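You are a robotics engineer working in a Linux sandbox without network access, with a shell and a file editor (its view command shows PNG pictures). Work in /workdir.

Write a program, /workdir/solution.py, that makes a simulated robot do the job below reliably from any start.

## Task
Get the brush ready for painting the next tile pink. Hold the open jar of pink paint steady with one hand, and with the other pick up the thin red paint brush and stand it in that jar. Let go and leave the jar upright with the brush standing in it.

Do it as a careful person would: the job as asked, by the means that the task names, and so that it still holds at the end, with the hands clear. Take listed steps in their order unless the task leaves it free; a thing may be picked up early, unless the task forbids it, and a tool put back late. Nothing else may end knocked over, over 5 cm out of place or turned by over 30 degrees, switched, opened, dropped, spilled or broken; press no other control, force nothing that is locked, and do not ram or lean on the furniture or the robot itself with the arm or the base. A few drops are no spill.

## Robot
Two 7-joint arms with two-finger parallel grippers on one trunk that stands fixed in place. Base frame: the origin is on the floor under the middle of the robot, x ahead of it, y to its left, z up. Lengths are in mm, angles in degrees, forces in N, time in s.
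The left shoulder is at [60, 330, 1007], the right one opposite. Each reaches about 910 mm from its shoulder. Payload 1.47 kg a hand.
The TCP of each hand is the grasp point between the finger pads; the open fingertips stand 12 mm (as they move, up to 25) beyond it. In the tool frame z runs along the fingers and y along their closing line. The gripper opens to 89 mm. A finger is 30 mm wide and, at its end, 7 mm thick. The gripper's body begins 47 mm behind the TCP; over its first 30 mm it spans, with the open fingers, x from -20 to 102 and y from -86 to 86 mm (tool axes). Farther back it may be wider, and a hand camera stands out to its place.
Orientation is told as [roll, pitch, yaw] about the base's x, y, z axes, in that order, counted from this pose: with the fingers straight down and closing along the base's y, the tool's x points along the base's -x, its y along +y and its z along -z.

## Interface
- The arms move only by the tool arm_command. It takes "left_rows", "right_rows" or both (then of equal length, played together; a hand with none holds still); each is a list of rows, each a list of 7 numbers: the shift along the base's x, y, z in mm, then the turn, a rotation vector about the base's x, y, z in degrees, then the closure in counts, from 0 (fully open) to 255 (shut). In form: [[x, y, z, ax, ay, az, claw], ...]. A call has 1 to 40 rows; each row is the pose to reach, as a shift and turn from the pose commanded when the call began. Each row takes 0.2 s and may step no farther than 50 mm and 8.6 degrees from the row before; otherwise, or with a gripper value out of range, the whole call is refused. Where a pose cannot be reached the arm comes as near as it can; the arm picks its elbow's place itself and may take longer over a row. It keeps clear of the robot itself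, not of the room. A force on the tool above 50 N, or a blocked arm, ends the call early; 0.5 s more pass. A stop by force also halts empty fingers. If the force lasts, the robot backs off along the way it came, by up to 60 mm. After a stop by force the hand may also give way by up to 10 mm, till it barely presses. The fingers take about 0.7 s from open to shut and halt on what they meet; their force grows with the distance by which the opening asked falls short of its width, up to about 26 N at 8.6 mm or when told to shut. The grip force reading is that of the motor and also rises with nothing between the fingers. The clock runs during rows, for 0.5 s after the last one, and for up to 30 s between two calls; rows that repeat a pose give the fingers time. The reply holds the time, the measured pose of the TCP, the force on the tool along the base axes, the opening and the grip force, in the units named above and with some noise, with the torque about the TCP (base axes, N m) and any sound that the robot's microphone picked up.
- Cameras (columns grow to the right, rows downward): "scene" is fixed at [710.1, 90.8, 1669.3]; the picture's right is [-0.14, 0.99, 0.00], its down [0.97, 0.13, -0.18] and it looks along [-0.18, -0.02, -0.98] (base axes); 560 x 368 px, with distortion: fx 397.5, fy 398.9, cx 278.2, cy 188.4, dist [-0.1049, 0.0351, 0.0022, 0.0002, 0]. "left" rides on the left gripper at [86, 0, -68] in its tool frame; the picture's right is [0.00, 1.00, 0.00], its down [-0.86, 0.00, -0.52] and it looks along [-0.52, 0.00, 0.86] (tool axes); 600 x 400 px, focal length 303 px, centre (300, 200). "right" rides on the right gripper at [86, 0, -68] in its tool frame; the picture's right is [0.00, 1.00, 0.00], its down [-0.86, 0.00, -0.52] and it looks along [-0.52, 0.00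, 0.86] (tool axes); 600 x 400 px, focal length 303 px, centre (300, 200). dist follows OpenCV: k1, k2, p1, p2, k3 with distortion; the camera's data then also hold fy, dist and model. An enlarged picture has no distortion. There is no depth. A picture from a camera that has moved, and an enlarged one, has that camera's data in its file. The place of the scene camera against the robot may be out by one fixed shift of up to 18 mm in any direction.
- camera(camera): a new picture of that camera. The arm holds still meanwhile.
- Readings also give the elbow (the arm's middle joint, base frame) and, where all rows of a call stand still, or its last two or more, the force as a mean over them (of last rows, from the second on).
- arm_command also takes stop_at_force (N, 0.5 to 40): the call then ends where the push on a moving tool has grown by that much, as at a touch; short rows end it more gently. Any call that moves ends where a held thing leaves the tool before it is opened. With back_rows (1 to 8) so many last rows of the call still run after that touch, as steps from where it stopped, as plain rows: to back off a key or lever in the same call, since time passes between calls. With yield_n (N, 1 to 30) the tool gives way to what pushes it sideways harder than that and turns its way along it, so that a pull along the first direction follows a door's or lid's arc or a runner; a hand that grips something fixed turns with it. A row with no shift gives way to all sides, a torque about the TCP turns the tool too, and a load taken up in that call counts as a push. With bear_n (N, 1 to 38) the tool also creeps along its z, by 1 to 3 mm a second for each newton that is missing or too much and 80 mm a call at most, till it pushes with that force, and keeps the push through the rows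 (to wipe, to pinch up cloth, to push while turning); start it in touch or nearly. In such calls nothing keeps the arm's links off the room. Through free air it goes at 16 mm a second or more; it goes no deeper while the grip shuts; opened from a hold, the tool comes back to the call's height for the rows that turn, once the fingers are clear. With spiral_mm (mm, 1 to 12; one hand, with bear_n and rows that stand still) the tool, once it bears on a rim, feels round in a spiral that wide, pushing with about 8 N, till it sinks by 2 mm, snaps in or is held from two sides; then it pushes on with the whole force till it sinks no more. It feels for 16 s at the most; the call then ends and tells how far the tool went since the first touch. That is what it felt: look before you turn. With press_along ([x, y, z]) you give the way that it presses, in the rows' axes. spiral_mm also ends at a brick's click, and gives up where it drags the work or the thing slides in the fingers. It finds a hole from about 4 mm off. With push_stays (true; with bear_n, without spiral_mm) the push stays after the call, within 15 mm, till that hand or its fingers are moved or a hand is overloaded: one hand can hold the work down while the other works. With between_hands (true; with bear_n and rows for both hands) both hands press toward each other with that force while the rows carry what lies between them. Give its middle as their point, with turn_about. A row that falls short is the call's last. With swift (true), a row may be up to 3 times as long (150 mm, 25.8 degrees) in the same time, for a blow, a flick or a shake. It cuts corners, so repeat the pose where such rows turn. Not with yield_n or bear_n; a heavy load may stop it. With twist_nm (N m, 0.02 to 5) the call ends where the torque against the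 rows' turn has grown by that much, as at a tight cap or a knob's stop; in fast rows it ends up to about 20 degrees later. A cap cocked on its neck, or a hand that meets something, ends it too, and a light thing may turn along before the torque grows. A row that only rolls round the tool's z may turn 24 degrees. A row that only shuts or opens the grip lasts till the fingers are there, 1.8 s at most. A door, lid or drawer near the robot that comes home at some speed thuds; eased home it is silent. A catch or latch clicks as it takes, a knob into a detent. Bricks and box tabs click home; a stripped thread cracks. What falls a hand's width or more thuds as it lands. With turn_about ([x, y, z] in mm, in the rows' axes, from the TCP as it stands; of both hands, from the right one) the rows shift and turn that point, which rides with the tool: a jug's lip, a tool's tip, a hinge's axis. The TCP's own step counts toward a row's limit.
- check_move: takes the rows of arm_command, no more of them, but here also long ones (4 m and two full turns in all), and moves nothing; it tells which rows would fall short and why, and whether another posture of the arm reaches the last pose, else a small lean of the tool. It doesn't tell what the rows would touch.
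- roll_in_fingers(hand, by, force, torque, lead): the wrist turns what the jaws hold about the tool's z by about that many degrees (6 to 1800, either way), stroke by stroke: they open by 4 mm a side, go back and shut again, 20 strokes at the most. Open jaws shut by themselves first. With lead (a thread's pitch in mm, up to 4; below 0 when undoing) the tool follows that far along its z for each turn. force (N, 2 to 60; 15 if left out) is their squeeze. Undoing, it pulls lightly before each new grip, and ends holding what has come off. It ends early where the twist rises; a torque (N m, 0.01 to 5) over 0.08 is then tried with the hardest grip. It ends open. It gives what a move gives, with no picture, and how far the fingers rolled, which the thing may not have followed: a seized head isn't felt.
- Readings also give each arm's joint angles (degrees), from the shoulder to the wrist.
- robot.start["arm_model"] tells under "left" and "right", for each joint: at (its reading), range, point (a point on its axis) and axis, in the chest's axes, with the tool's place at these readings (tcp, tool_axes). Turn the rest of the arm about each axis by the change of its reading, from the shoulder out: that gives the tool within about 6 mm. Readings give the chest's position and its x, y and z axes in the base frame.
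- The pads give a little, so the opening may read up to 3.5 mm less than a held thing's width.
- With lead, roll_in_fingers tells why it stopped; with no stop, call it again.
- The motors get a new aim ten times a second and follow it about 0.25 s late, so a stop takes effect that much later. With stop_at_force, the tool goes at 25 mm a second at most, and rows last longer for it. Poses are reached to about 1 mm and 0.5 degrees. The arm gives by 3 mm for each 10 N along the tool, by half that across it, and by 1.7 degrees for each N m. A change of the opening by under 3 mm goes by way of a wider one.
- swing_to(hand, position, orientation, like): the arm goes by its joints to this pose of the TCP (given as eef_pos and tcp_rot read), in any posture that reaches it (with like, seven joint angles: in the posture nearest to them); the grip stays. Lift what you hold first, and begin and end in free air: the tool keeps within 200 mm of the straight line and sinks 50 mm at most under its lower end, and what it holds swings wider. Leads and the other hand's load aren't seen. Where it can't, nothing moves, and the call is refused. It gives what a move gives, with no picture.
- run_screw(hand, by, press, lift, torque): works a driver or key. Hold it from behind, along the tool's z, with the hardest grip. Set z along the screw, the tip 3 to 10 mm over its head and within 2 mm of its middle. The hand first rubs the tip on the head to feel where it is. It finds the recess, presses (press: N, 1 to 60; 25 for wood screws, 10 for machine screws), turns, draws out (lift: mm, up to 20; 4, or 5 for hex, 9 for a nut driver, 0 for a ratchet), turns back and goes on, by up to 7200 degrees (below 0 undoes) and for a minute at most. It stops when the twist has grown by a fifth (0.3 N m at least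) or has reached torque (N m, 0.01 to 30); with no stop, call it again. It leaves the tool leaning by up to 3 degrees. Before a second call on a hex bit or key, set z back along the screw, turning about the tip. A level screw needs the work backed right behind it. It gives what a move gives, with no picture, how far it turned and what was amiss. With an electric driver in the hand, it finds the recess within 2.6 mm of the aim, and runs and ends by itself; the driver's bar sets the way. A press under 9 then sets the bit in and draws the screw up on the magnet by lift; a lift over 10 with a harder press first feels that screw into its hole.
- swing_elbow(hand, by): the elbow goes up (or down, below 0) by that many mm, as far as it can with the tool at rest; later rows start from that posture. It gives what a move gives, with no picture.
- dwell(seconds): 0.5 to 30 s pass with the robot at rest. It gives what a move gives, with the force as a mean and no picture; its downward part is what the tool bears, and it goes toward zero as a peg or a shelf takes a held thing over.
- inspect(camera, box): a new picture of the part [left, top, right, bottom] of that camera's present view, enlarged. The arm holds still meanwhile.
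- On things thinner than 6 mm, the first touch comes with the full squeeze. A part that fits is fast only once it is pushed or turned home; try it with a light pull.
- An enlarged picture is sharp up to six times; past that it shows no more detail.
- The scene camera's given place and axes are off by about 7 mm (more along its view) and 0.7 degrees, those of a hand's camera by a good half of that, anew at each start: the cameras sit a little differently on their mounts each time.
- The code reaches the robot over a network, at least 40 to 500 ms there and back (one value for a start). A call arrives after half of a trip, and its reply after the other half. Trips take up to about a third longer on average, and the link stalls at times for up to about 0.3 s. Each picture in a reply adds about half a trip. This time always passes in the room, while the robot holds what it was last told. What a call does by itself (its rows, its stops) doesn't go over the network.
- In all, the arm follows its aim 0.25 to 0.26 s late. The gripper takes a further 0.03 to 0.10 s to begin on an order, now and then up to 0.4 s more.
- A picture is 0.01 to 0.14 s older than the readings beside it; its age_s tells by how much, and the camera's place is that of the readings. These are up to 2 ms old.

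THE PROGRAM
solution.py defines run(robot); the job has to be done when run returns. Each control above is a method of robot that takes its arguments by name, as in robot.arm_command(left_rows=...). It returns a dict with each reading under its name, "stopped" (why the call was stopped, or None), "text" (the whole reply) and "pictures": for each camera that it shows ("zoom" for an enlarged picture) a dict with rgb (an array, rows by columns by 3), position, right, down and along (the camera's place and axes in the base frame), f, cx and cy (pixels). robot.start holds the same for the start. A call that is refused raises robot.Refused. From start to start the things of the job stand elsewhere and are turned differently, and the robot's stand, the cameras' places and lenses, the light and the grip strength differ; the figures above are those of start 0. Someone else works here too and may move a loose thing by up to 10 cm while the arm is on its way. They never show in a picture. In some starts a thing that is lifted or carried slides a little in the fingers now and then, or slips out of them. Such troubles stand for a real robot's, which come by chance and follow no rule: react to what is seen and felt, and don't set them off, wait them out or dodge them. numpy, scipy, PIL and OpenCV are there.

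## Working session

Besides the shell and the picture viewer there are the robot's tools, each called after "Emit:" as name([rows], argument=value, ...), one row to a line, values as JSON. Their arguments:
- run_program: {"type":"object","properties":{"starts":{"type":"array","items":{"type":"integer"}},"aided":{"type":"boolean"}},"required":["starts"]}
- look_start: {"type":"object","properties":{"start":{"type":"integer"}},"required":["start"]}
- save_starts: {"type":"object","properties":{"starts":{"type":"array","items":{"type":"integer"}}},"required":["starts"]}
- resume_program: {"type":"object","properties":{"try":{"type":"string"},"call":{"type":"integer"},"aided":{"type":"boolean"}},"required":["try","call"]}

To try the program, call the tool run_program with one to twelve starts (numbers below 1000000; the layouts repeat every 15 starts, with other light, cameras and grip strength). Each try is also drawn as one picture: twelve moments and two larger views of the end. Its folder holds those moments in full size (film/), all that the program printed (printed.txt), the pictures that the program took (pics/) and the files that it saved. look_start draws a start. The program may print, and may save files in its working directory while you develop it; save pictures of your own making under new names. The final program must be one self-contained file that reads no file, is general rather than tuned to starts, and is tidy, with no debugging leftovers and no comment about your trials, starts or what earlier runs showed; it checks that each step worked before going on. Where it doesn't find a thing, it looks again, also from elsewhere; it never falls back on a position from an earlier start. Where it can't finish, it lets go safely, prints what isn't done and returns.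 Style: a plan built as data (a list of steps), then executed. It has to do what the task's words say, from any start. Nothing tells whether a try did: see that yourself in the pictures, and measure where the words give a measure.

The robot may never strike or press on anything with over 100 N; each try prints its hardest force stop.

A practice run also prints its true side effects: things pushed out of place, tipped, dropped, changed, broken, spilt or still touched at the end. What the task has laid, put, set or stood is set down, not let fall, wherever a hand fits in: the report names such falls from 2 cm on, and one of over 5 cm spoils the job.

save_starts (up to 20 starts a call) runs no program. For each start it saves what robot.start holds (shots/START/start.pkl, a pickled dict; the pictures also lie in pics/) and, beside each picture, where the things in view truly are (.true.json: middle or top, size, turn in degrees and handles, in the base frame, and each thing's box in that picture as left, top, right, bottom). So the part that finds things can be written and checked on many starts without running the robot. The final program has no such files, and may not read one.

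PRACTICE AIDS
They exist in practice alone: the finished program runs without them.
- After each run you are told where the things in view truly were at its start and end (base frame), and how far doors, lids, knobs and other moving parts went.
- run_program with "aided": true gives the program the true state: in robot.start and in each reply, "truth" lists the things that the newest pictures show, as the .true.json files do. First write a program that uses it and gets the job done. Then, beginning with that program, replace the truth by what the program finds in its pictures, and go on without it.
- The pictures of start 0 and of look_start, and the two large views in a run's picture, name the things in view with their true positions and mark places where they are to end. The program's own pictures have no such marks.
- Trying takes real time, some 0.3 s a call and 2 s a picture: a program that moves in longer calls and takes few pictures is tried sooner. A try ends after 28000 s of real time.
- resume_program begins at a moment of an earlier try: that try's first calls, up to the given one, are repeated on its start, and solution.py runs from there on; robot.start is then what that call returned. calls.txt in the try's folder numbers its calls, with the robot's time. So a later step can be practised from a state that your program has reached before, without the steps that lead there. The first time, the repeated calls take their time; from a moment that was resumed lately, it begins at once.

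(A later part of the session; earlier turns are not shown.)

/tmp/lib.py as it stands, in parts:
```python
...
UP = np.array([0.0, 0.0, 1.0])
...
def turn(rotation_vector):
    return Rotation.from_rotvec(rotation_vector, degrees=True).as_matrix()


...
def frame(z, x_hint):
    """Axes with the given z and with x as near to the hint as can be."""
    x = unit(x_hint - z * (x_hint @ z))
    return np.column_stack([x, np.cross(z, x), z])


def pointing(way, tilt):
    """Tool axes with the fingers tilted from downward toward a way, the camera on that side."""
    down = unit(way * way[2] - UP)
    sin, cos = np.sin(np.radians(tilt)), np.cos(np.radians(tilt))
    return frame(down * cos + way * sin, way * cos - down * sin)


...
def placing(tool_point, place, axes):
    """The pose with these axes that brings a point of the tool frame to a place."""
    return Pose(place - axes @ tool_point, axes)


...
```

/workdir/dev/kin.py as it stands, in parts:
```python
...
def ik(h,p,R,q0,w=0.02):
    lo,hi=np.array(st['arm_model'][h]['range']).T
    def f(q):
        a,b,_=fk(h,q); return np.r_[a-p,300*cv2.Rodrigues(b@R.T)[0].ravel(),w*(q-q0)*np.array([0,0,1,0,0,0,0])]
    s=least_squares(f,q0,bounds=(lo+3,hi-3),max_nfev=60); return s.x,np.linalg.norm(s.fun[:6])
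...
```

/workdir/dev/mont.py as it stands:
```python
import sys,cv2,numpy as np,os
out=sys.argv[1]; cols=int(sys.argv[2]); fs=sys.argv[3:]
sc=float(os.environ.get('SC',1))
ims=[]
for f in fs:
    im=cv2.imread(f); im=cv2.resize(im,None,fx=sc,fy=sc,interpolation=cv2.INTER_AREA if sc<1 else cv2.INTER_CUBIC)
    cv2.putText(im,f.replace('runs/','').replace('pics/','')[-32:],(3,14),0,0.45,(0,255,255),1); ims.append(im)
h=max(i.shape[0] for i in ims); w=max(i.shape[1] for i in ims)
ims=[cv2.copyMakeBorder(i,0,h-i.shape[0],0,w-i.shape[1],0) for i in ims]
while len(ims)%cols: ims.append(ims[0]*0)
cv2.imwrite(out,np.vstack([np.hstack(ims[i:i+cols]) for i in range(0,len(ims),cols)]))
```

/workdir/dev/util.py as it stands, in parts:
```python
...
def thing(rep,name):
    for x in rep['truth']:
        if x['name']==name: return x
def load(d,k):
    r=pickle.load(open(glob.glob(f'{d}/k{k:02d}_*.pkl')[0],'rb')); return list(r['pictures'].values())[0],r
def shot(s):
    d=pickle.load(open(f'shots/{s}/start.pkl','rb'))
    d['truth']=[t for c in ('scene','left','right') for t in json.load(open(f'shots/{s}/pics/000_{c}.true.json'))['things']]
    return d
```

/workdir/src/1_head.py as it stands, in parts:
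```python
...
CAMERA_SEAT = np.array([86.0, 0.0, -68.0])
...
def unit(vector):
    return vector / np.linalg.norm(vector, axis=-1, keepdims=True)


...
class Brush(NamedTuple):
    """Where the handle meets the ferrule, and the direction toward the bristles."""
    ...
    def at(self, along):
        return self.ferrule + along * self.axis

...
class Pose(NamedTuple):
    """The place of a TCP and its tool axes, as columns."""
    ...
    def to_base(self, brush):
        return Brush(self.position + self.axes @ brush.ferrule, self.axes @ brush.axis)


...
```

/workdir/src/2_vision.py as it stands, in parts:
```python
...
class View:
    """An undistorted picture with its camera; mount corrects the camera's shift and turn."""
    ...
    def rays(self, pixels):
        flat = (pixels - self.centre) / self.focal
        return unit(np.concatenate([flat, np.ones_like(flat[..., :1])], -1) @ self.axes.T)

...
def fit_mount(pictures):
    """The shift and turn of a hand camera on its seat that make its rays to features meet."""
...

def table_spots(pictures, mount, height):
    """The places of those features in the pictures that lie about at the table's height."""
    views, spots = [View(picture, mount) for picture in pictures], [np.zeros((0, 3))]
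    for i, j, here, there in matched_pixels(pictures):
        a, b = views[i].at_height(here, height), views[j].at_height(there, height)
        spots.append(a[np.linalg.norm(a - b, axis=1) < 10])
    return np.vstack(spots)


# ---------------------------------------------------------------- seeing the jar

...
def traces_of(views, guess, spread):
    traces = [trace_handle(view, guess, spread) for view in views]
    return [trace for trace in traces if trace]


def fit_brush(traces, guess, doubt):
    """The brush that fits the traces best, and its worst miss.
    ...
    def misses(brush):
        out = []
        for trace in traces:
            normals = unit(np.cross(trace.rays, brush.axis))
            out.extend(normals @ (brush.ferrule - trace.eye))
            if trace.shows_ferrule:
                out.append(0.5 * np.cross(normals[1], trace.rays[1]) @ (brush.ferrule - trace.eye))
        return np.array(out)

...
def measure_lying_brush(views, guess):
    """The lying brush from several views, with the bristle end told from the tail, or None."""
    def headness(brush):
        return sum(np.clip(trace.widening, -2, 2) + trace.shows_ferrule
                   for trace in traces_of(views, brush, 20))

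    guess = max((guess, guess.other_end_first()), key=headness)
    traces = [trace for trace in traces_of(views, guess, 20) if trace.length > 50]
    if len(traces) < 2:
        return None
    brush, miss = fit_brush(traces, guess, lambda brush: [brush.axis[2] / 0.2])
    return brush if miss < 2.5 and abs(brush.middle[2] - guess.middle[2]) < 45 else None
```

```bash
cd /workdir && cat dev/e3.py; cat runs/003_start1/printed.txt | cut -c1-330; ls runs/003_start1 runs/003_start1/film; python3 -c "
import pickle
d=pickle.load(open('shots/0/start.pkl','rb')); print(d['arm_model']); print(d.keys())"
```

```text
def tr(g,rep=None):
    rep=rep or g.last
    j,b=thing(rep,'paint jar'),thing(rep,'fine paint brush')
    p,R=g.pose('right')
    print('   TRUE',g.n,j and (j['centre'],j['tilt']),b and (b['centre'],b['yaw'],b['tilt'],np.round(R.T@(b['centre']-p))))
def view(P,R,d): return P-R@(np.array([86,0,-68.])+d*np.array([-.5175,0,.8557]))
def run(robot):
    g=Rig(robot)
    oc=g.cam
    def cam(c):
        r=oc(c); r['state']=g.last; g.n-=1; g.keep(r,c); tr(g,r); return r
    g.cam=cam
    def hold(h): g.last=robot.dwell(seconds=0.5)
    def swing(h,p,R,like):
        g.last=robot.swing_to(hand=h,position=list(map(float,p)),orientation=rpy(R),like=like); g.say(h,p,R)
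    J=np.array(thing(robot.start,'paint jar')['centre']); B=np.array(thing(robot.start,'fine paint brush')['centre'])
    R=aim(-35,80,True); p=J-R[:,2]*120+UP*60
    Rv=aim(-10,50,True); swing('left',view(J,Rv,280),Rv,[0,60,0,100,-10,-40,0]); hold(0); g.cam('left')
    Rv=aim(-50,55,True); g.go('left',view(J,Rv,260),Rv); hold(0); g.cam('left')
    Rv=aim(-20,80,True); g.go('left',view(J,Rv,280),Rv); hold(0); g.cam('left')
    g.go('left',p,R); hold('left'); r=g.cam('left'); J=np.array(thing(r,'paint jar')['centre'])
    G=J+UP*14
    g.go('left',G-R[:,2]*70,R); hold('left'); r=g.cam('left'); J=np.array(thing(r,'paint jar')['centre']); G=J+UP*14
    g.go('left',G-R[:,2]*5,R,mm=15); hold('left'); g.cam('left')
    for c in (105,135):
        g.go('left',claw=c); 
    g.cam('left')
    R=aim(47,45,True)
    grip=np.array([-12.5,0,22.])
    P=B-hd(47)*45
    Rv=Rot.from_rotvec(hd(47)*np.radians(15)).as_matrix()@aim(17,25,True); swing('right',view(B,Rv,280),Rv,[30,30,0,120,0,0,0]); hold(0); g.cam('right')
    Rv=Rot.from_rotvec(hd(47)*np.radians(-15)).as_matrix()@aim(67,35,True); g.go('right',view(B,Rv,260),Rv); hold(0); g.cam('right')
    Rv=aim(37,55,True); g.go('right',view(B,Rv,280),Rv); hold(0); g.cam('right')
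    g.go('right',P-R@grip+UP*80,R); hold(0); r=g.cam('right')
    B=np.array(thing(r,'fine paint brush')['centre']); P=B-hd(47)*45+hd(137)*1
    for c in (210,): g.go('right',claw=c)
    g.go('right',P-R@grip+UP*20,R); hold('right'); g.cam('right')
    g.go('right',P-R@grip-UP*6,R,mm=2,stop_at_force=3); hold('right'); g.say('right',P,R); g.cam('right')
    g.go('right',g.pose('right')[0]+UP*1.0,R); hold('right')
    g.go('right',claw=255); g.cam('right')
    g.go('right',g.pose('right')[0]+UP*40,R,mm=10); hold('right'); g.cam('right'); g.cam('left')
    rad=np.degrees(np.arctan2(J[1]+330,J[0]-60))+20
    th=np.radians(24); b=hd(rad)*np.sin(th)-UP*np.cos(th)
    tip=np.array([*J[:2],723.])+hd(rad)*15
    n=Rot.from_rotvec(b*np.radians(25)).apply(unit(UP-b*(UP@b)))
    a=np.radians(45); z=b*np.cos(a)+n*np.sin(a); R2=frame(z,b)
    p2=tip-b*147-R2@grip
    p1=g.pose('right')[0]; top=p2-b*90
    w=Rot.from_matrix(R2@R.T).as_rotvec(degrees=True); print('turn',w,w@R[:,2])
    mid=p1*0.7+top*0.3; mid[2]=top[2]
    g.go('right',p1+UP*40,R)
    print(robot.check_move(right_rows=g.rows('right',mid,R2,255,35,7))['text'])
    g.go('right',mid,R2); hold('right'); g.cam('right'); g.cam('scene')
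    print(robot.check_move(right_rows=g.rows('right',top,R2,255,35,7))['text'])
    g.go('right',top,R2,mm=20); hold('right'); g.cam('right'); g.cam('left'); g.cam('scene')
    print(robot.check_move(right_rows=g.rows('right',p2,R2,255,10,7))['text'])
    g.go('right',p2-b*50,R2,mm=5,stop_at_force=2); hold('right'); g.cam('left')
    g.go('right',p2+b*4,R2,mm=2,stop_at_force=2); hold('right'); g.cam('left'); g.cam('right'); g.cam('scene')
    g.go('right',claw=200); hold('right'); g.cam('left')
    g.go('right',g.pose('right')[0]-R2[:,2]*90,R2,mm=10); hold('right'); g.cam('right')
    g.go('left',claw=0); p,R=g.pose('left'); g.go('left',p-R[:,2]*100,mm=15); hold('left'); g.cam('left')
left t 4.3 at [682.6 188.4 914.5] err 0.8 0.2 F [-0.3, 0.8, 0.2] gap 88.6 0.0 q [24.9, 50.1, -33.3, 114.8, -34.9, -77.1, 32.1] stop None []
left t 5.9 at [679.1 189.4 835.3] err 3.5 0.2 F [-0.4, 0.0, -0.7] gap 88.6 0.1 q [22.2, 62.6, -29.1, 109.3, -29.0, -82.2, 27.9] stop None []
left t 8.9 at [726.9 156.4 782.3] err 5.8 0.5 F [-0.2, -0.2, 0.8] gap 88.6 0.0 q [19.1, 74.2, -23.9, 90.4, -26.1, -74.4, 28.7] stop None []
left t 12.2 at [772.8 125.  767.7] err 3.3 0.2 F [0.2, -0.7, 0.5] gap 88.6 0.0 q [17.2, 81.4, -21.1, 73.2, -25.6, -64.1, 30.3] stop None []
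left t 15.1 at [773.  124.8 767.9] err 0.1 0.0 F [0.2, 0.8, -0.4] gap 60.9 0.2 q [17.2, 81.5, -21.1, 73.1, -25.6, -64.0, 30.3] stop None []
left t 16.2 at [773.  124.9 767.9] err 0.1 0.0 F [-0.6, 0.1, -1.0] gap 53.9 0.0 q [17.2, 81.5, -21.1, 73.1, -25.6, -64.0, 30.3] stop None []
left t 17.3 at [773.  124.9 767.9] err 0.0 0.0 F [-0.3, -0.4, 0.7] gap 48.8 0.0 q [17.2, 81.5, -21.1, 73.1, -25.6, -64.0, 30.3] stop None []
left t 18.5 at [773.  124.9 768. ] err 0.1 0.1 F [-0.7, -0.2, 0.0] gap 47.2 7.9 q [17.2, 81.5, -21.0, 73.1, -25.6, -64.0, 30.3] stop None []
left t 19.6 at [773.  124.9 768. ] err 0.0 0.1 F [-0.9, 0.9, 0.9] gap 47.2 20.1 q [17.2, 81.5, -21.0, 73.1, -25.6, -64.1, 30.3] stop None []
   TRUE {'name': 'paint jar', 'centre': [780.0, 120.0, 755.0], 'size': [49.0, 49.0, 69.0], 'yaw': -119.0, 'tilt': 0, 'foot_top_z': [720.0, 789.0]} {'name': 'fine paint brush', 'centre': [545.0, -126.0, 723.0], 'size': [6.0, 6.0, 203.0], 'yaw': -43.0, 'tilt': 90, 'foot_top_z': [720.0, 727.0]}
right t 24.1 at [ 509.7 -164.1  847.4] err 0.3 0.4 F [0.4, -0.7, 0.3] gap 88.6 0.1 q [-28.9, 18.4, 26.5, 145.7, -66.0, -28.7, 17.5] stop None []
   TRUE {'name': 'paint jar', 'centre': [780.0, 120.0, 755.0], 'size': [49.0, 49.0, 69.0], 'yaw': -119.0, 'tilt': 0, 'foot_top_z': [720.0, 789.0]} {'name': 'fine paint brush', 'centre': [545.0, -126.0, 723.0], 'size': [6.0, 6.0, 203.0], 'yaw': -43.0, 'tilt': 90, 'foot_top_z': [720.0, 727.0]}
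right t 25.7 at [ 509.7 -164.1  847.4] err 0.0 0.6 F [0.3, -0.7, 0.2] gap 54.0 0.0 q [-29.5, 18.7, 26.8, 145.2, -67.5, -28.6, 18.9] stop None []
right t 26.8 at [ 509.8 -164.1  847.4] err 0.1 0.0 F [0.7, -0.1, 0.3] gap 26.1 0.1 q [-29.5, 18.7, 26.8, 145.2, -67.5, -28.6, 18.9] stop None []
right t 28.1 at [ 509.7 -164.1  847.4] err 0.1 0.0 F [-0.2, 0.0, 0.1] gap 0.0 16.7 q [-29.5, 18.7, 26.8, 145.2, -67.5, -28.6, 18.9] stop None []
right t 29.2 at [ 509.7 -164.1  847.4] err 0.0 0.0 F [-0.7, -1.1, 1.0] gap 15.9 0.1 q [-29.5, 18.7, 26.8, 145.2, -67.5, -28.6, 18.9] stop None []
right t 30.8 at [ 507.5 -162.4  768.4] err 1.9 0.2 F [0.9, -1.8, 0.2] gap 15.9 0.0 q [-16.1, 32.8, 16.5, 146.9, -43.4, -37.6, -7.9] stop None []
right t 35.4 at [ 509.4 -162.3  748.5] err 7.2 0.2 F [0.1, 1.2, 1.1] gap 15.3 0.0 q [-14.1, 37.0, 15.0, 145.5, -40.8, -39.8, -11.2] stop stopped in row 12 (right hand): the force on the tool changed by as much as was asked; the commanded pose now lies on the row's line, as far along as the tool got []
right t 36.7 at [ 509.4 -162.3  748.5] err 26.2 0.2 F [-0.8, 0.6, 0.9] gap 16.0 0.0 q [-14.1, 37.0, 15.0, 145.5, -40.8, -39.7, -11.2] stop None []
   TRUE {'name': 'paint jar', 'centre': [780.0, 120.0, 755.0], 'size': [49.0, 49.0, 69.0], 'yaw': -119.0, 'tilt': 0, 'foot_top_z': [720.0, 789.0]} {'name': 'fine paint brush', 'centre': [545.0, -126.0, 723.0], 'size': [6.0, 6.0, 203.0], 'yaw': -43.0, 'tilt': 90, 'foot_top_z': [720.0, 727.0]}
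right t 38.1 at [ 509.4 -162.7  749.1] err 0.6 0.2 F [-1.0, 0.6, -1.7] gap 15.6 0.1 q [-14.4, 36.8, 15.1, 145.4, -41.2, -39.5, -10.8] stop None []
right t 40.6 at [ 509.6 -162.6  749.5] err 0.1 0.0 F [-0.5, 1.5, 0.6] gap 5.4 18.9 q [-14.3, 36.8, 15.1, 145.5, -41.0, -39.6, -10.9] stop None []
   TRUE {'name': 'paint jar', 'centre': [780.0, 120.0, 754.0], 'size': [49.0, 49.0, 69.0], 'yaw': -119.0, 'tilt': 0, 'foot_top_z': [720.0, 789.0]} {'name': 'fine paint brush', 'centre': [545.0, -125.0, 723.0], 'size': [6.0, 6.0, 203.0], 'yaw': -43.0, 'tilt': 90, 'foot_top_z': [719.0, 727.0]}
right t 42.6 at [ 510.8 -163.   789. ] err 1.4 0.1 F [0.1, -0.3, -0.7] gap 5.4 18.7 q [-19.2, 29.0, 19.0, 146.9, -47.5, -34.6, -3.1] stop None []
   TRUE {'name': 'paint jar', 'centre': [780.0, 120.0, 755.0], 'size': [49.0, 49.0, 69.0], 'yaw': -119.0, 'tilt': 0, 'foot_top_z': [720.0, 789.0]} {'name': 'fine paint brush', 'centre': [546.0, -125.0, 761.0], 'size': [6.0, 6.0, 203.0], 'yaw': -43.0, 'tilt': 91, 'foot_top_z': [756.0, 767.0]}
turn [-101.80301986  -89.52432885   88.36384792] -157.87381463956206
right t 45.6 at [ 510.5 -161.9  829.6] err 1.4 0.2 F [0.5, -0.6, -0.1] gap 5.4 19.0 q [-26.7, 21.7, 25.2, 146.4, -59.2, -29.7, 10.1] stop None []
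every row is in reach
right t 51.4 at [ 568.4 -102.5  945.3] err 1.0 0.4 F [-0.3, -0.2, -0.2] gap 5.4 18.6 q [23.5, 16.7, -9.5, 146.0, -23.7, -52.4, -158.9] stop None []
   TRUE {'name': 'paint jar', 'centre': [780.0, 120.0, 754.0], 'size': [49.0, 49.0, 69.0], 'yaw': -119.0, 'tilt': 0, 'foot_top_z': [720.0, 789.0]} {'name': 'fine paint brush', 'centre': [606.0, -75.0, 909.0], 'size': [6.0, 6.0, 203.0], 'yaw': 127.0, 'tilt': 153, 'foot_top_z': [817.0, 1002.0]}
every row is in reach
right t 56.4 at [702.8  40.8 945.6] err 1.4 0.3 F [-0.4, 0.2, 0.1] gap 5.4 19.0 q [30.7, 38.6, -5.4, 105.3, -14.5, -32.0, -156.2] stop None []
   TRUE {'name': 'paint jar', 'centre': [780.0, 120.0, 754.0], 'size': [49.0, 49.0, 69.0], 'yaw': -119.0, 'tilt': 0, 'foot_top_z': [720.0, 789.0]} {'name': 'fine paint brush', 'centre': [739.0, 68.0, 908.0], 'size': [6.0, 6.0, 203.0], 'yaw': 127.0, 'tilt': 155, 'foot_top_z': [814.0, 1001.0]}
every row is in reach
right t 61.8 at [717.5  57.4 901.5] err 1.7 0.3 F [0.5, 0.4, -0.4] gap 5.4 18.7 q [35.4, 48.0, -11.2, 97.9, -14.4, -34.3, -151.9] stop None []
   TRUE {'name': 'paint jar', 'centre': [780.0, 120.0, 754.0], 'size': [49.0, 49.0, 69.0], 'yaw': -119.0, 'tilt': 0, 'foot_top_z': [720.0, 789.0]} {'name': 'fine paint brush', 'centre': [754.0, 85.0, 862.0], 'size': [6.0, 6.0, 203.0], 'yaw': 128.0, 'tilt': 156, 'foot_top_z': [768.0, 956.0]}
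right t 67.5 at [728.9  71.6 859.4] err 1.0 0.3 F [0.7, 0.2, -0.3] gap 5.4 18.7 q [36.2, 56.4, -11.7, 90.5, -12.1, -35.0, -151.8] stop None []
   TRUE {'name': 'paint jar', 'centre': [780.0, 120.0, 754.0], 'size': [49.0, 49.0, 69.0], 'yaw': -119.0, 'tilt': 0, 'foot_top_z': [720.0, 789.0]} {'name': 'fine paint brush', 'centre': [765.0, 99.0, 819.0], 'size': [6.0, 6.0, 203.0], 'yaw': 128.0, 'tilt': 156, 'foot_top_z': [725.0, 914.0]}
right t 70.8 at [728.8  71.4 859.1] err 0.2 0.5 F [0.4, -0.2, 0.3] gap 18.6 0.1 q [35.8, 56.3, -11.3, 90.5, -12.6, -34.9, -151.4] stop None []
   TRUE {'name': 'paint jar', 'centre': [780.0, 120.0, 755.0], 'size': [49.0, 49.0, 69.0], 'yaw': -119.0, 'tilt': 0, 'foot_top_z': [720.0, 789.0]} {'name': 'fine paint brush', 'centre': [762.0, 97.0, 813.0], 'size': [6.0, 6.0, 203.0], 'yaw': 124.0, 'tilt': 151, 'foot_top_z': [723.0, 904.0]}
right t 74.8 at [658.9  25.4 892.7] err 1.1 0.3 F [0.5, -0.3, -1.1] gap 18.6 0.0 q [40.5, 41.1, -15.6, 115.2, -11.5, -44.2, -153.5] stop None []
   TRUE {'name': 'paint jar', 'centre': [780.0, 120.0, 754.0], 'size': [49.0, 49.0, 69.0], 'yaw': -119.0, 'tilt': 0, 'foot_top_z': [720.0, 789.0]} {'name': 'fine paint brush', 'centre': [762.0, 97.0, 813.0], 'size': [6.0, 6.0, 203.0], 'yaw': 124.0, 'tilt': 151, 'foot_top_z': [723.0, 904.0]}
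left t 77.8 at [773.  124.9 768. ] err 0.0 0.0 F [-0.7, 0.2, 0.9] gap 88.8 0.0 q [17.2, 81.4, -21.0, 73.1, -25.7, -64.0, 30.3] stop None []
left t 79.8 at [691.6 181.7 784.4] err 1.3 0.0 F [-1.0, 0.4, 0.0] gap 88.8 0.0 q [18.6, 70.7, -23.8, 100.8, -26.6, -80.7, 24.8] stop None []
   TRUE {'name': 'paint jar', 'centre': [780.0, 120.0, 754.0], 'size': [49.0, 49.0, 69.0], 'yaw': -119.0, 'tilt': 0, 'foot_top_z': [720.0, 789.0]} {'name': 'fine paint brush', 'centre': [762.0, 97.0, 813.0], 'size': [6.0, 6.0, 203.0], 'yaw': 124.0, 'tilt': 151, 'foot_top_z': [723.0, 904.0]}
runs/003_start1:
calls.txt
film
film.png
k01_left.pkl
k02_left.pkl
k03_left.pkl
k04_left.pkl
k05_left.pkl
k06_right.pkl
k07_right.pkl
k08_right.pkl
k09_right.pkl
k10_right.pkl
k11_left.pkl
k12_right.pkl
k13_scene.pkl
k14_right.pkl
k15_left.pkl
k16_scene.pkl
k17_left.pkl
k18_left.pkl
k19_right.pkl
k20_scene.pkl
k21_left.pkl
k22_right.pkl
k23_left.pkl
pics
printed.txt
solution.py

runs/003_start1/film:
00_0s.png
01_6s.png
02_17s.png
03_24s.png
04_35s.png
05_41s.png
06_51s.png
07_53s.png
08_67s.png
09_70s.png
10_81s.png
11_82s.png
{'left': {'at': [90.53, -43.67, -50.67, 121.05, -32.27, 90.11, -130.94], 'range': [[-175.0, 175.0], [-116.0, 118.0], [-175.0, 175.0], [-3.0, 181.0], [-175.0, 175.0], [-95.0, 178.0], [-175.0, 175.0]], 'point': [[60.0, 330.0, 0.0], [60.0, 330.0, 0.0], [61.9, 532.3, 211.9], [102.3, 507.9, 234.9], [358.0, 276.5, 301.1], [358.0, 276.5, 301.1], [407.8, 219.1, 204.1]], 'axis': [[0.0, 0.0, -1.0], [1.0, -0.0093, 0.0], [-0.0064, -0.6905, -0.7233], [0.639, 0.5535, -0.5341], [-0.6556, 0.7551, -0.0019], [0.7551, 0.6556, -0.0002], [0.0002, 0.0001, 1.0]], 'slides': [False, False, False, False, False, False, False], 'tcp': [407.8, 219.1, 54.3], 'tool_axes': [[-1.0, -0.0005, 0.0002], [-0.0005, 1.0, -0.0001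], [-0.0002, -0.0001, -1.0]]}, 'right': {'at': [38.91, -11.95, -0.11, 113.62, -0.02, 78.34, -141.2], 'range': [[-175.0, 175.0], [-116.0, 118.0], [-175.0, 175.0], [-3.0, 181.0], [-175.0, 175.0], [-95.0, 178.0], [-175.0, 175.0]], 'point': [[60.0, -330.0, 0.0], [60.0, -330.0, 0.0], [12.8, -368.1, 286.6], [52.8, -335.9, 297.5], [326.4, -115.9, 304.2], [326.4, -115.9, 304.2], [385.6, -68.3, 207.2]], 'axis': [[0.0, 0.0, 1.0], [-0.6281, 0.7781, 0.0], [-0.1612, -0.1301, 0.9783], [-0.6267, 0.7792, 0.0004], [0.7631, 0.6138, -0.2021], [-0.6268, 0.7792, 0.0], [0.0, 0.0, -1.0]], 'slides': [False, False, False, False, False, False, False], 'tcp': [385.6, -68.3, 57.4], 'tool_axes': [[-1.0, -0.0002, 0.0], [-0.0002, 1.0, 0.0], [0.0, 0.0, -1.0]]}}
dict_keys(['stopped', 'text', 'time', 'left_eef_pos', 'left_tcp_rot', 'left_contact_force', 'left_moment', 'left_finger_gap', 'left_grasp_force', 'left_joint angles', 'left_elbow', 'right_eef_pos', 'right_tcp_rot', 'right_contact_force', 'right_moment', 'right_finger_gap', 'right_grasp_force', 'right_joint angles', 'right_elbow', 'chest position', 'chest axes', 'pictures', 'arm_model'])
```

View /workdir/start0/pics/000_scene.png

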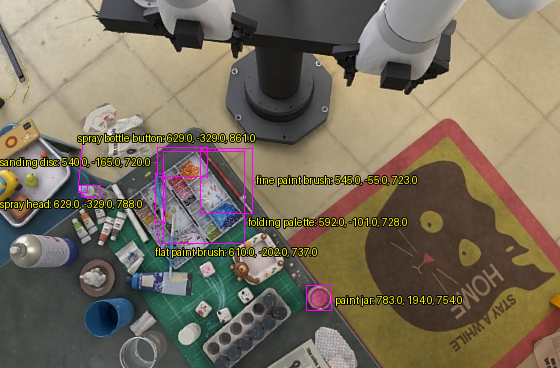

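View /workdir/runs/003_start1/film.png

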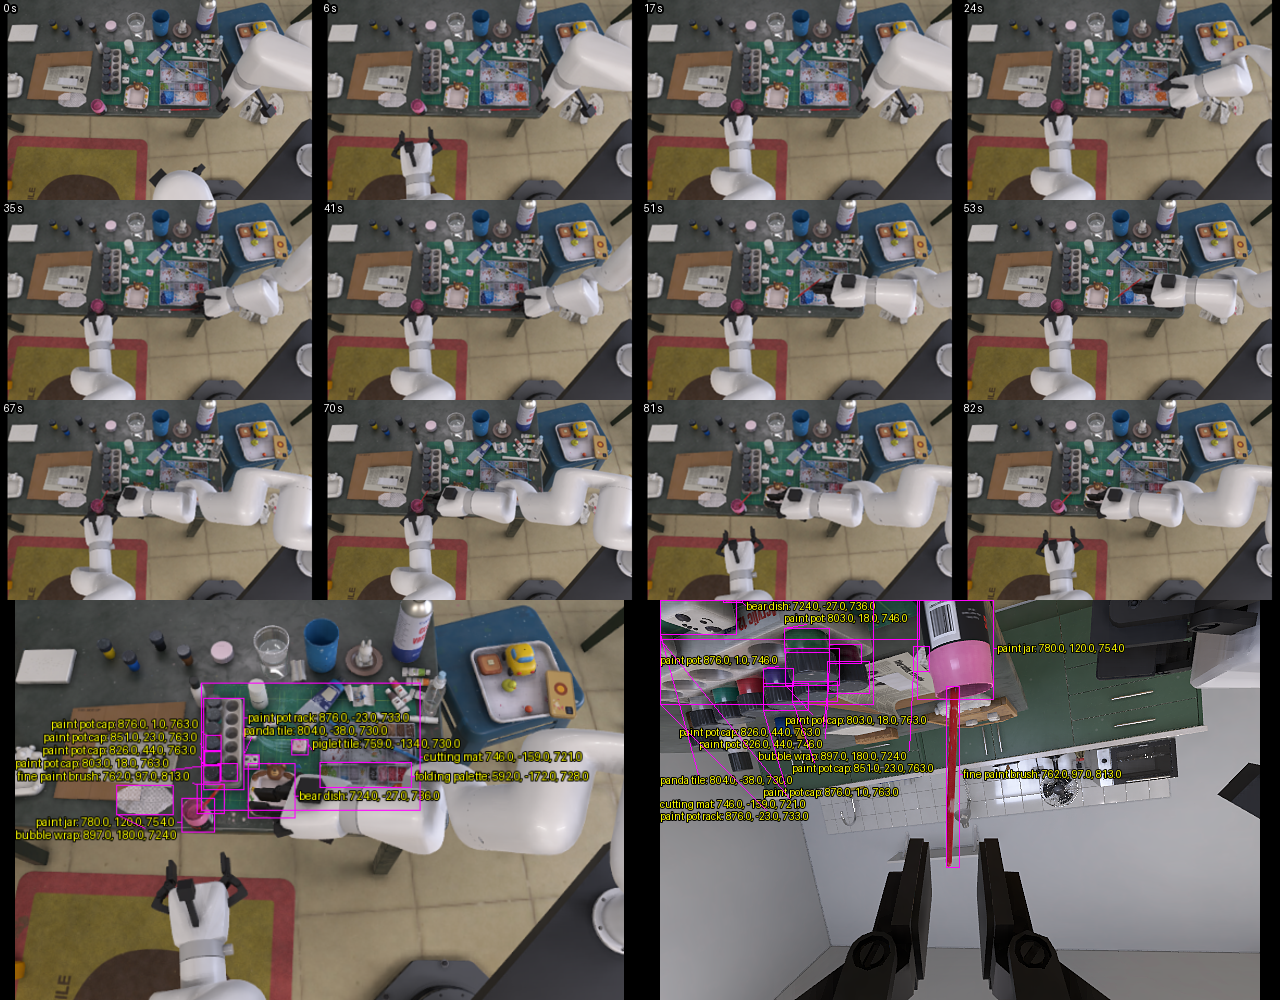

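```bash
cd /workdir && ls runs/003_start1/pics && SC=0.75 python3 dev/mont.py v/a.png 3 $(ls runs/003_start1/pics/*.png | tail -15)
```

```text
000_left.json
000_left.png
000_right.json
000_right.png
000_scene.json
000_scene.png
002_left.json
002_left.png
006_left.json
006_left.png
009_left.json
009_left.png
013_left.json
013_left.png
020_left.json
020_left.png
023_right.json
023_right.png
031_right.json
031_right.png
035_right.json
035_right.png
040_right.json
040_right.png
043_right.json
043_right.png
044_left.json
044_left.png
051_right.json
051_right.png
052_scene.json
052_scene.png
056_right.json
056_right.png
057_left.json
057_left.png
058_scene.json
058_scene.png
062_left.json
062_left.png
066_left.json
066_left.png
067_right.json
067_right.png
068_scene.json
068_scene.png
071_left.json
071_left.png
075_right.json
075_right.png
080_left.json
080_left.png
```

View /workdir/v/a.png

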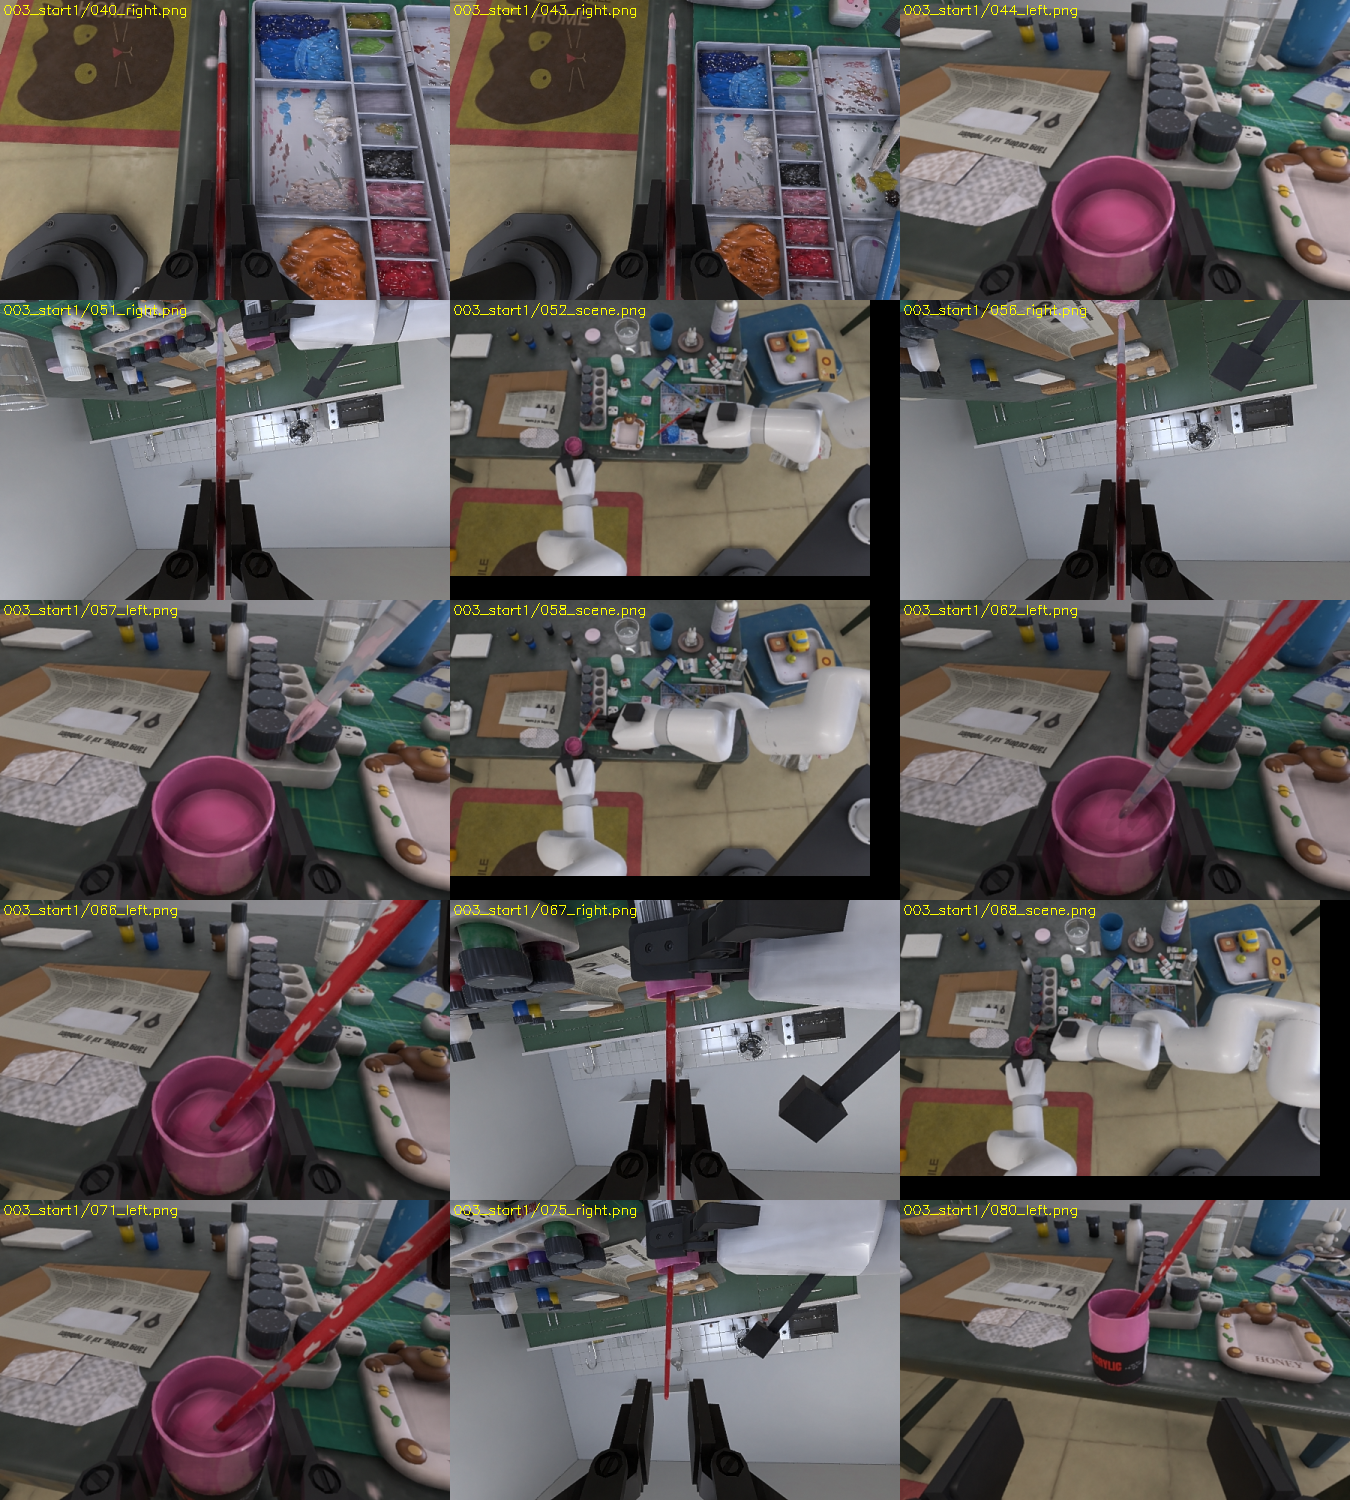

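```bash
cd /workdir && python3 - <<'E'
import re
s=open('src/2_vision.py').read()
a=s.index('def table_spots'); b=s.index('# ---------------------------------------------------------------- seeing the jar')
s=s[:a]+s[b:]
s=s.replace("""            if trace.shows_ferrule:
                out.append(0.5 * np.cross(normals[1], trace.rays[1]) @ (brush.ferrule - trace.eye))
""","""            unseen = np.cross(normals[1], trace.rays[1]) @ (brush.ferrule - trace.eye)
            out.append(0.4 * (unseen if trace.shows_ferrule else min(unseen, 0.0)))
""")
s=s.replace("""    if len(traces) < 2:
        return None
    brush, miss""","""    if len(traces) < 2 or traces[-1].eye is not views[-1].position:
        return None
    brush, miss""")
open('src/2_vision.py','w').write(s)
E
cat > /tmp/t2.py <<'E'
import sys; sys.path[:0]=['/tmp','dev']
from lib import *; from util import *
d='runs/003_start1'
ml=fit_mount([load(d,k)[0] for k in (1,2,3,4)]); mr=fit_mount([load(d,k)[0] for k in (6,7,10,12,14,22)]); print(ml,mr)
def pose_of(p):
    A=np.column_stack([p['right'],p['down'],p['along']]); C=np.column_stack([[0,1,0],[-.8557,0,-.5175],[-.5175,0,.8557]])
    R=A@C.T; return Pose(p['position']-R@CAMERA_SEAT,R)
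ax=unit(np.array([1,0,1.])); pinch=np.array([-12.5,0,22]); held=Brush(pinch+102*ax,ax)
for kr,kl in ((9,None),(10,None),(12,None),(14,15),(19,18),(22,23)):
    p,r=load(d,kr); P=pose_of(p)
    if kr!=22: g=P.to_base(held)
    vs=[View(p,mr)]+([View(load(d,kl)[0],ml)] if kl else [])
    tr=traces_of(vs,g,20)
    def doubt(b):
        return np.r_[np.cross(b.axis,g.at(-102)-b.ferrule)/1.5,(b.at(-102)-g.at(-102))/6,(b.axis-g.axis)/0.06]*(0.1 if kr==22 else 1)
    b,m=fit_brush(tr,g,doubt)
    T=thing(r,'fine paint brush')
    print(kr,[(t.length,t.shows_ferrule) for t in tr],'miss',round(m,2),'guess err',g.middle-T['centre'],'fit err',b.middle-T['centre'],np.degrees(np.arccos(b.axis[2])).round(1),T['tilt'],b.tip)
E
cat src/1_head.py src/2_vision.py > /tmp/lib.py; python3 /tmp/t2.py; cat runs/003_start1/pics/002_left.json; head -20 runs/003_start1/calls.txt | cut -c1-200; grep -h "fall short" runs/004*/printed.txt | head -5
```

```text
[-9.9  0.1  6.7  0.1  0.6  0.1] [-0.3 -0.5 -0.5  0.8  0.6  0. ]
9 [(141.0, True)] miss 0.06 guess err [-0.3  1.4  3.3] fit err [-1.2  2.2  3.3] 90.0 90 [613.7 -49.2 726.3]
10 [(140.0, True)] miss 0.05 guess err [0.1 1.1 4.6] fit err [-1.3  1.5  4.4] 90.2 91 [614.  -49.3 765. ]
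12 [(138.0, True)] miss 0.04 guess err [-4.3 -0.1 -1. ] fit err [-3.6 -1.7  0.7] 154.9 153 [629.1 -43.  817.8]
14 [(140.0, True)] miss 0.04 guess err [-3.6 -0.9 -0.3] fit err [-3.  -2.   0.1] 155.8 155 [761.1  99.1 815.6]
19 [(119.5, False), (109.0, False)] miss 0.52 guess err [-3.4 -0.8  1.9] fit err [ 12.1   8.7 -10.6] 155.0 156 [804.4 140.8 716.4]
22 [(129.0, False), (92.5, False)] miss 0.0 guess err [-0.4  1.2  7.9] fit err [8.  1.5 8.8] 150.9 151 [801.6 136.4 733.1]
{"position": [638.9, 217.5, 1011.1], "right": [-0.5713, -0.8207, -0.0023], "down": [-0.5399, 0.3779, -0.7521], "along": [0.6181, -0.4284, -0.6591], "f": 303.4, "cx": 300.0, "cy": 200.0, "age_s": 0.047}1 4.3 s swing_to
2 4.5 s camera
3 5.9 s arm_command
4 7.1 s dwell
5 7.4 s camera
6 8.9 s arm_command
7 10.1 s dwell
8 10.4 s camera
9 12.2 s arm_command
10 13.4 s dwell
11 13.6 s camera
12 15.1 s arm_command
13 16.2 s arm_command
14 17.3 s arm_command
15 18.5 s arm_command
16 19.6 s arm_command
17 19.8 s camera
18 24.1 s swing_to
19 24.3 s camera
20 25.7 s arm_command
right hand would fall short: row 16, 17, 18, 19, 20, 21, 22, 23, 24 (row 16: the arm would meet the robot's body; short by 4.0 mm and 4.0 degrees; another posture of the arm reaches the last pose)
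right hand would fall short: row 3, 4, 5, 6, 7, 8, 9 (row 3: joint 2, 7 at its end (1 is at the shoulder); short by 14.0 mm and 4.0 degrees; another posture of the arm reaches the last pose)
right hand would fall short: row 1, 2, 3, 4, 5, 6, 7, 8, 9, 10, 11, 12, 13, 14, 15, 16, 17, 18, 19, 20, 21, 22 (row 1: joint 2, 7 at its end (1 is at the shoulder); short by 4.0 mm and 1.0 degrees; another posture of the arm reaches the last pose)
right hand would fall short: row 18, 19, 20, 21, 22, 23, 24 (row 18: joint 2, 7 at its end (1 is at the shoulder); short by 5.0 mm and 7.0 degrees; another posture of the arm reaches the last pose)
right hand would fall short: row 1, 2, 3, 4, 5, 6, 7 (row 1: joint 2, 7 at its end (1 is at the shoulder); short by 22.0 mm and 6.0 degrees; another posture of the arm reaches the last pose)
```

```bash
cd /workdir && cat > /tmp/t3.py <<'E'
import sys; sys.path[:0]=['/tmp','dev']
from kin import fk,ik
from lib import *; from util import *
ax=unit(np.array([1,0,1.])); pinch=np.array([-12.8,0,22.8]); held=Brush(pinch+102*ax,ax)
Js=sorted({tuple(thing(shot(s),'paint jar')['centre']) for s in range(15)},key=lambda j:-np.hypot(j[0]-60,j[1]+330))
print([(j,round(np.hypot(j[0]-60,j[1]+330))) for j in Js])
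for J in [Js[0],Js[1],Js[7],Js[-1],(Js[0][0]+35,Js[0][1]+35,0),(Js[0][0]+70,Js[0][1]+70,0)]:
    print(J)
    rad=unit(np.array([J[0]-60,J[1]+330,0]))
    for lean in (19,24):
      for az,roll in ((30,40),(20,30),(10,20),(0,15)):
        way=turn(az*UP)@rad; b=pointing(way,lean); 
        b=turn(roll*b[:,2])@b
        R=frame(unit(b[:,2]+b[:,0]),b[:,2])
        P=placing(held.tip,np.array([*J[:2],723])+13*way,R)
        q,e=ik('right',P.position,R,np.array([30,60,0,60,0,-20,-150.]))
        print('  ',lean,az,roll,q.round(),round(e,1))
E
python3 /tmp/t3.py
```

```text
[((833.0, 173.0, 754.0), 922), ((841.0, 157.0, 756.0), 920), ((783.0, 194.0, 754.0), 893), ((809.0, 134.0, 754.0), 881), ((805.0, 128.0, 756.0), 875), ((803.0, 121.0, 756.0), 869), ((794.0, 131.0, 754.0), 867), ((796.0, 125.0, 756.0), 865), ((764.0, 172.0, 756.0), 865), ((779.0, 120.0, 754.0), 848), ((775.0, 119.0, 754.0), 844), ((789.0, 50.0, 756.0), 822), ((750.0, 88.0, 756.0), 807), ((738.0, 78.0, 754.0), 791), ((731.0, 9.0, 757.0), 752)]
(833.0, 173.0, 754.0)
   19 30 40 [  32.   70.   -2.   56.  -13.   -7. -152.] 0.0
   19 20 30 [  37.   70.  -10.   58.   -3.  -10. -156.] 0.0
   19 10 20 [  42.   71.  -17.   59.    2.  -11. -157.] 0.0
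   19 0 15 [  52.   75.  -33.   57.   23.   -7. -160.] 0.0
   24 30 40 [  31.   70.   -2.   62.  -11.  -16. -152.] 0.0
   24 20 30 [  35.   70.   -4.   63.    5.  -20. -167.] 0.0
   24 10 20 [  41.   71.  -11.   63.   13.  -21. -171.] 0.0
   24 0 15 [  52.   76.  -28.   60.   34.  -17. -172.] 0.0
(841.0, 157.0, 756.0)
   19 30 40 [  31.   69.   -2.   57.  -13.   -7. -152.] 0.0
   19 20 30 [  36.   69.  -10.   59.   -4.  -10. -156.] 0.0
   19 10 20 [  41.   70.  -16.   60.    5.  -11. -160.] 0.0
   19 0 15 [  50.   73.  -33.   60.    7.   -8. -145.] 0.0
   24 30 40 [  30.   69.   -2.   62.  -12.  -17. -152.] 0.0
   24 20 30 [  35.   69.   -8.   64.   -0.  -20. -159.] 0.0
   24 10 20 [  40.   70.  -12.   65.   11.  -21. -167.] 0.0
   24 0 15 [  51.   75.  -28.   61.   33.  -17. -172.] 0.0
(796.0, 125.0, 756.0)
   19 30 40 [  33.   57.   -4.   82.   -3.  -19. -160.] 0.0
   19 20 30 [  37.   57.   -8.   83.    3.  -22. -164.] 0.0
   19 10 20 [  41.   58.  -11.   83.   11.  -23. -170.] 0.0
   19 0 15 [  53.   62.  -23.   81.   27.  -20. -172.] 0.0
   24 30 40 [  31.   58.   -3.   85.   -7.  -28. -156.] 0.0
   24 20 30 [  38.   59.  -11.   86.   -2.  -31. -156.] 0.0
   24 10 20 [  43.   60.  -14.   86.    6.  -32. -162.] 0.0
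   24 0 15 [  51.   62.  -19.   84.   26.  -30. -172.] 0.0
(731.0, 9.0, 757.0)
   19 30 40 [  29.   41.   -4.  115.   -1.  -36. -163.] 0.0
   19 20 30 [  41.   42.  -17.  115.   -2.  -38. -155.] 0.0
   19 10 20 [  49.   45.  -24.  116.    1.  -39. -154.] 0.0
   19 0 15 [  51.   45.  -20.  114.   20.  -37. -168.] 0.0
   24 30 40 [  34.   44.  -13.  116.   -8.  -45. -150.] 0.0
   24 20 30 [  28.   44.   -1.  117.    3.  -48. -167.] 0.0
   24 10 20 [  42.   46.  -16.  117.    6.  -49. -161.] 0.0
   24 0 15 [  45.   47.  -12.  115.   22.  -48. -172.] 0.0
(868.0, 208.0, 0)
   19 30 40 [  33.   88.   -2.   23.   -0.    9. -164.] 19.9
   19 20 30 [  35.   88.   -8.   23.   -0.    7. -160.] 17.1
   19 10 20 [  36.   89.  -16.   23.   -0.    6. -155.] 15.6
   19 0 15 [  40.   89.  -32.   23.   -0.    9. -139.] 16.2
   24 30 40 [  32.   90.    4.   23.   -0.    2. -167.] 10.4
   24 20 30 [  34.   91.   -7.   23.   -0.    0. -159.] 7.7
   24 10 20 [  36.   92.  -20.   23.   -0.   -1. -150.] 6.0
   24 0 15 [  41.   92.  -41.   23.   -0.    3. -128.] 5.1
(903.0, 243.0, 0)
   19 30 40 [  34.   87.   -2.   23.   -0.    8. -164.] 67.9
   19 20 30 [  35.   88.   -8.   23.   -0.    7. -160.] 65.2
   19 10 20 [  37.   88.  -15.   23.   -0.    6. -155.] 63.6
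   19 0 15 [  40.   89.  -31.   23.   -0.    9. -139.] 64.2
   24 30 40 [  32.   89.    3.   23.   -0.    3. -167.] 58.3
   24 20 30 [  35.   90.   -7.   23.   -0.    1. -159.] 55.4
   24 10 20 [  37.   91.  -19.   23.   -0.    1. -151.] 53.6
   24 0 15 [  41.   92.  -40.   23.   -0.    4. -129.] 53.0
```

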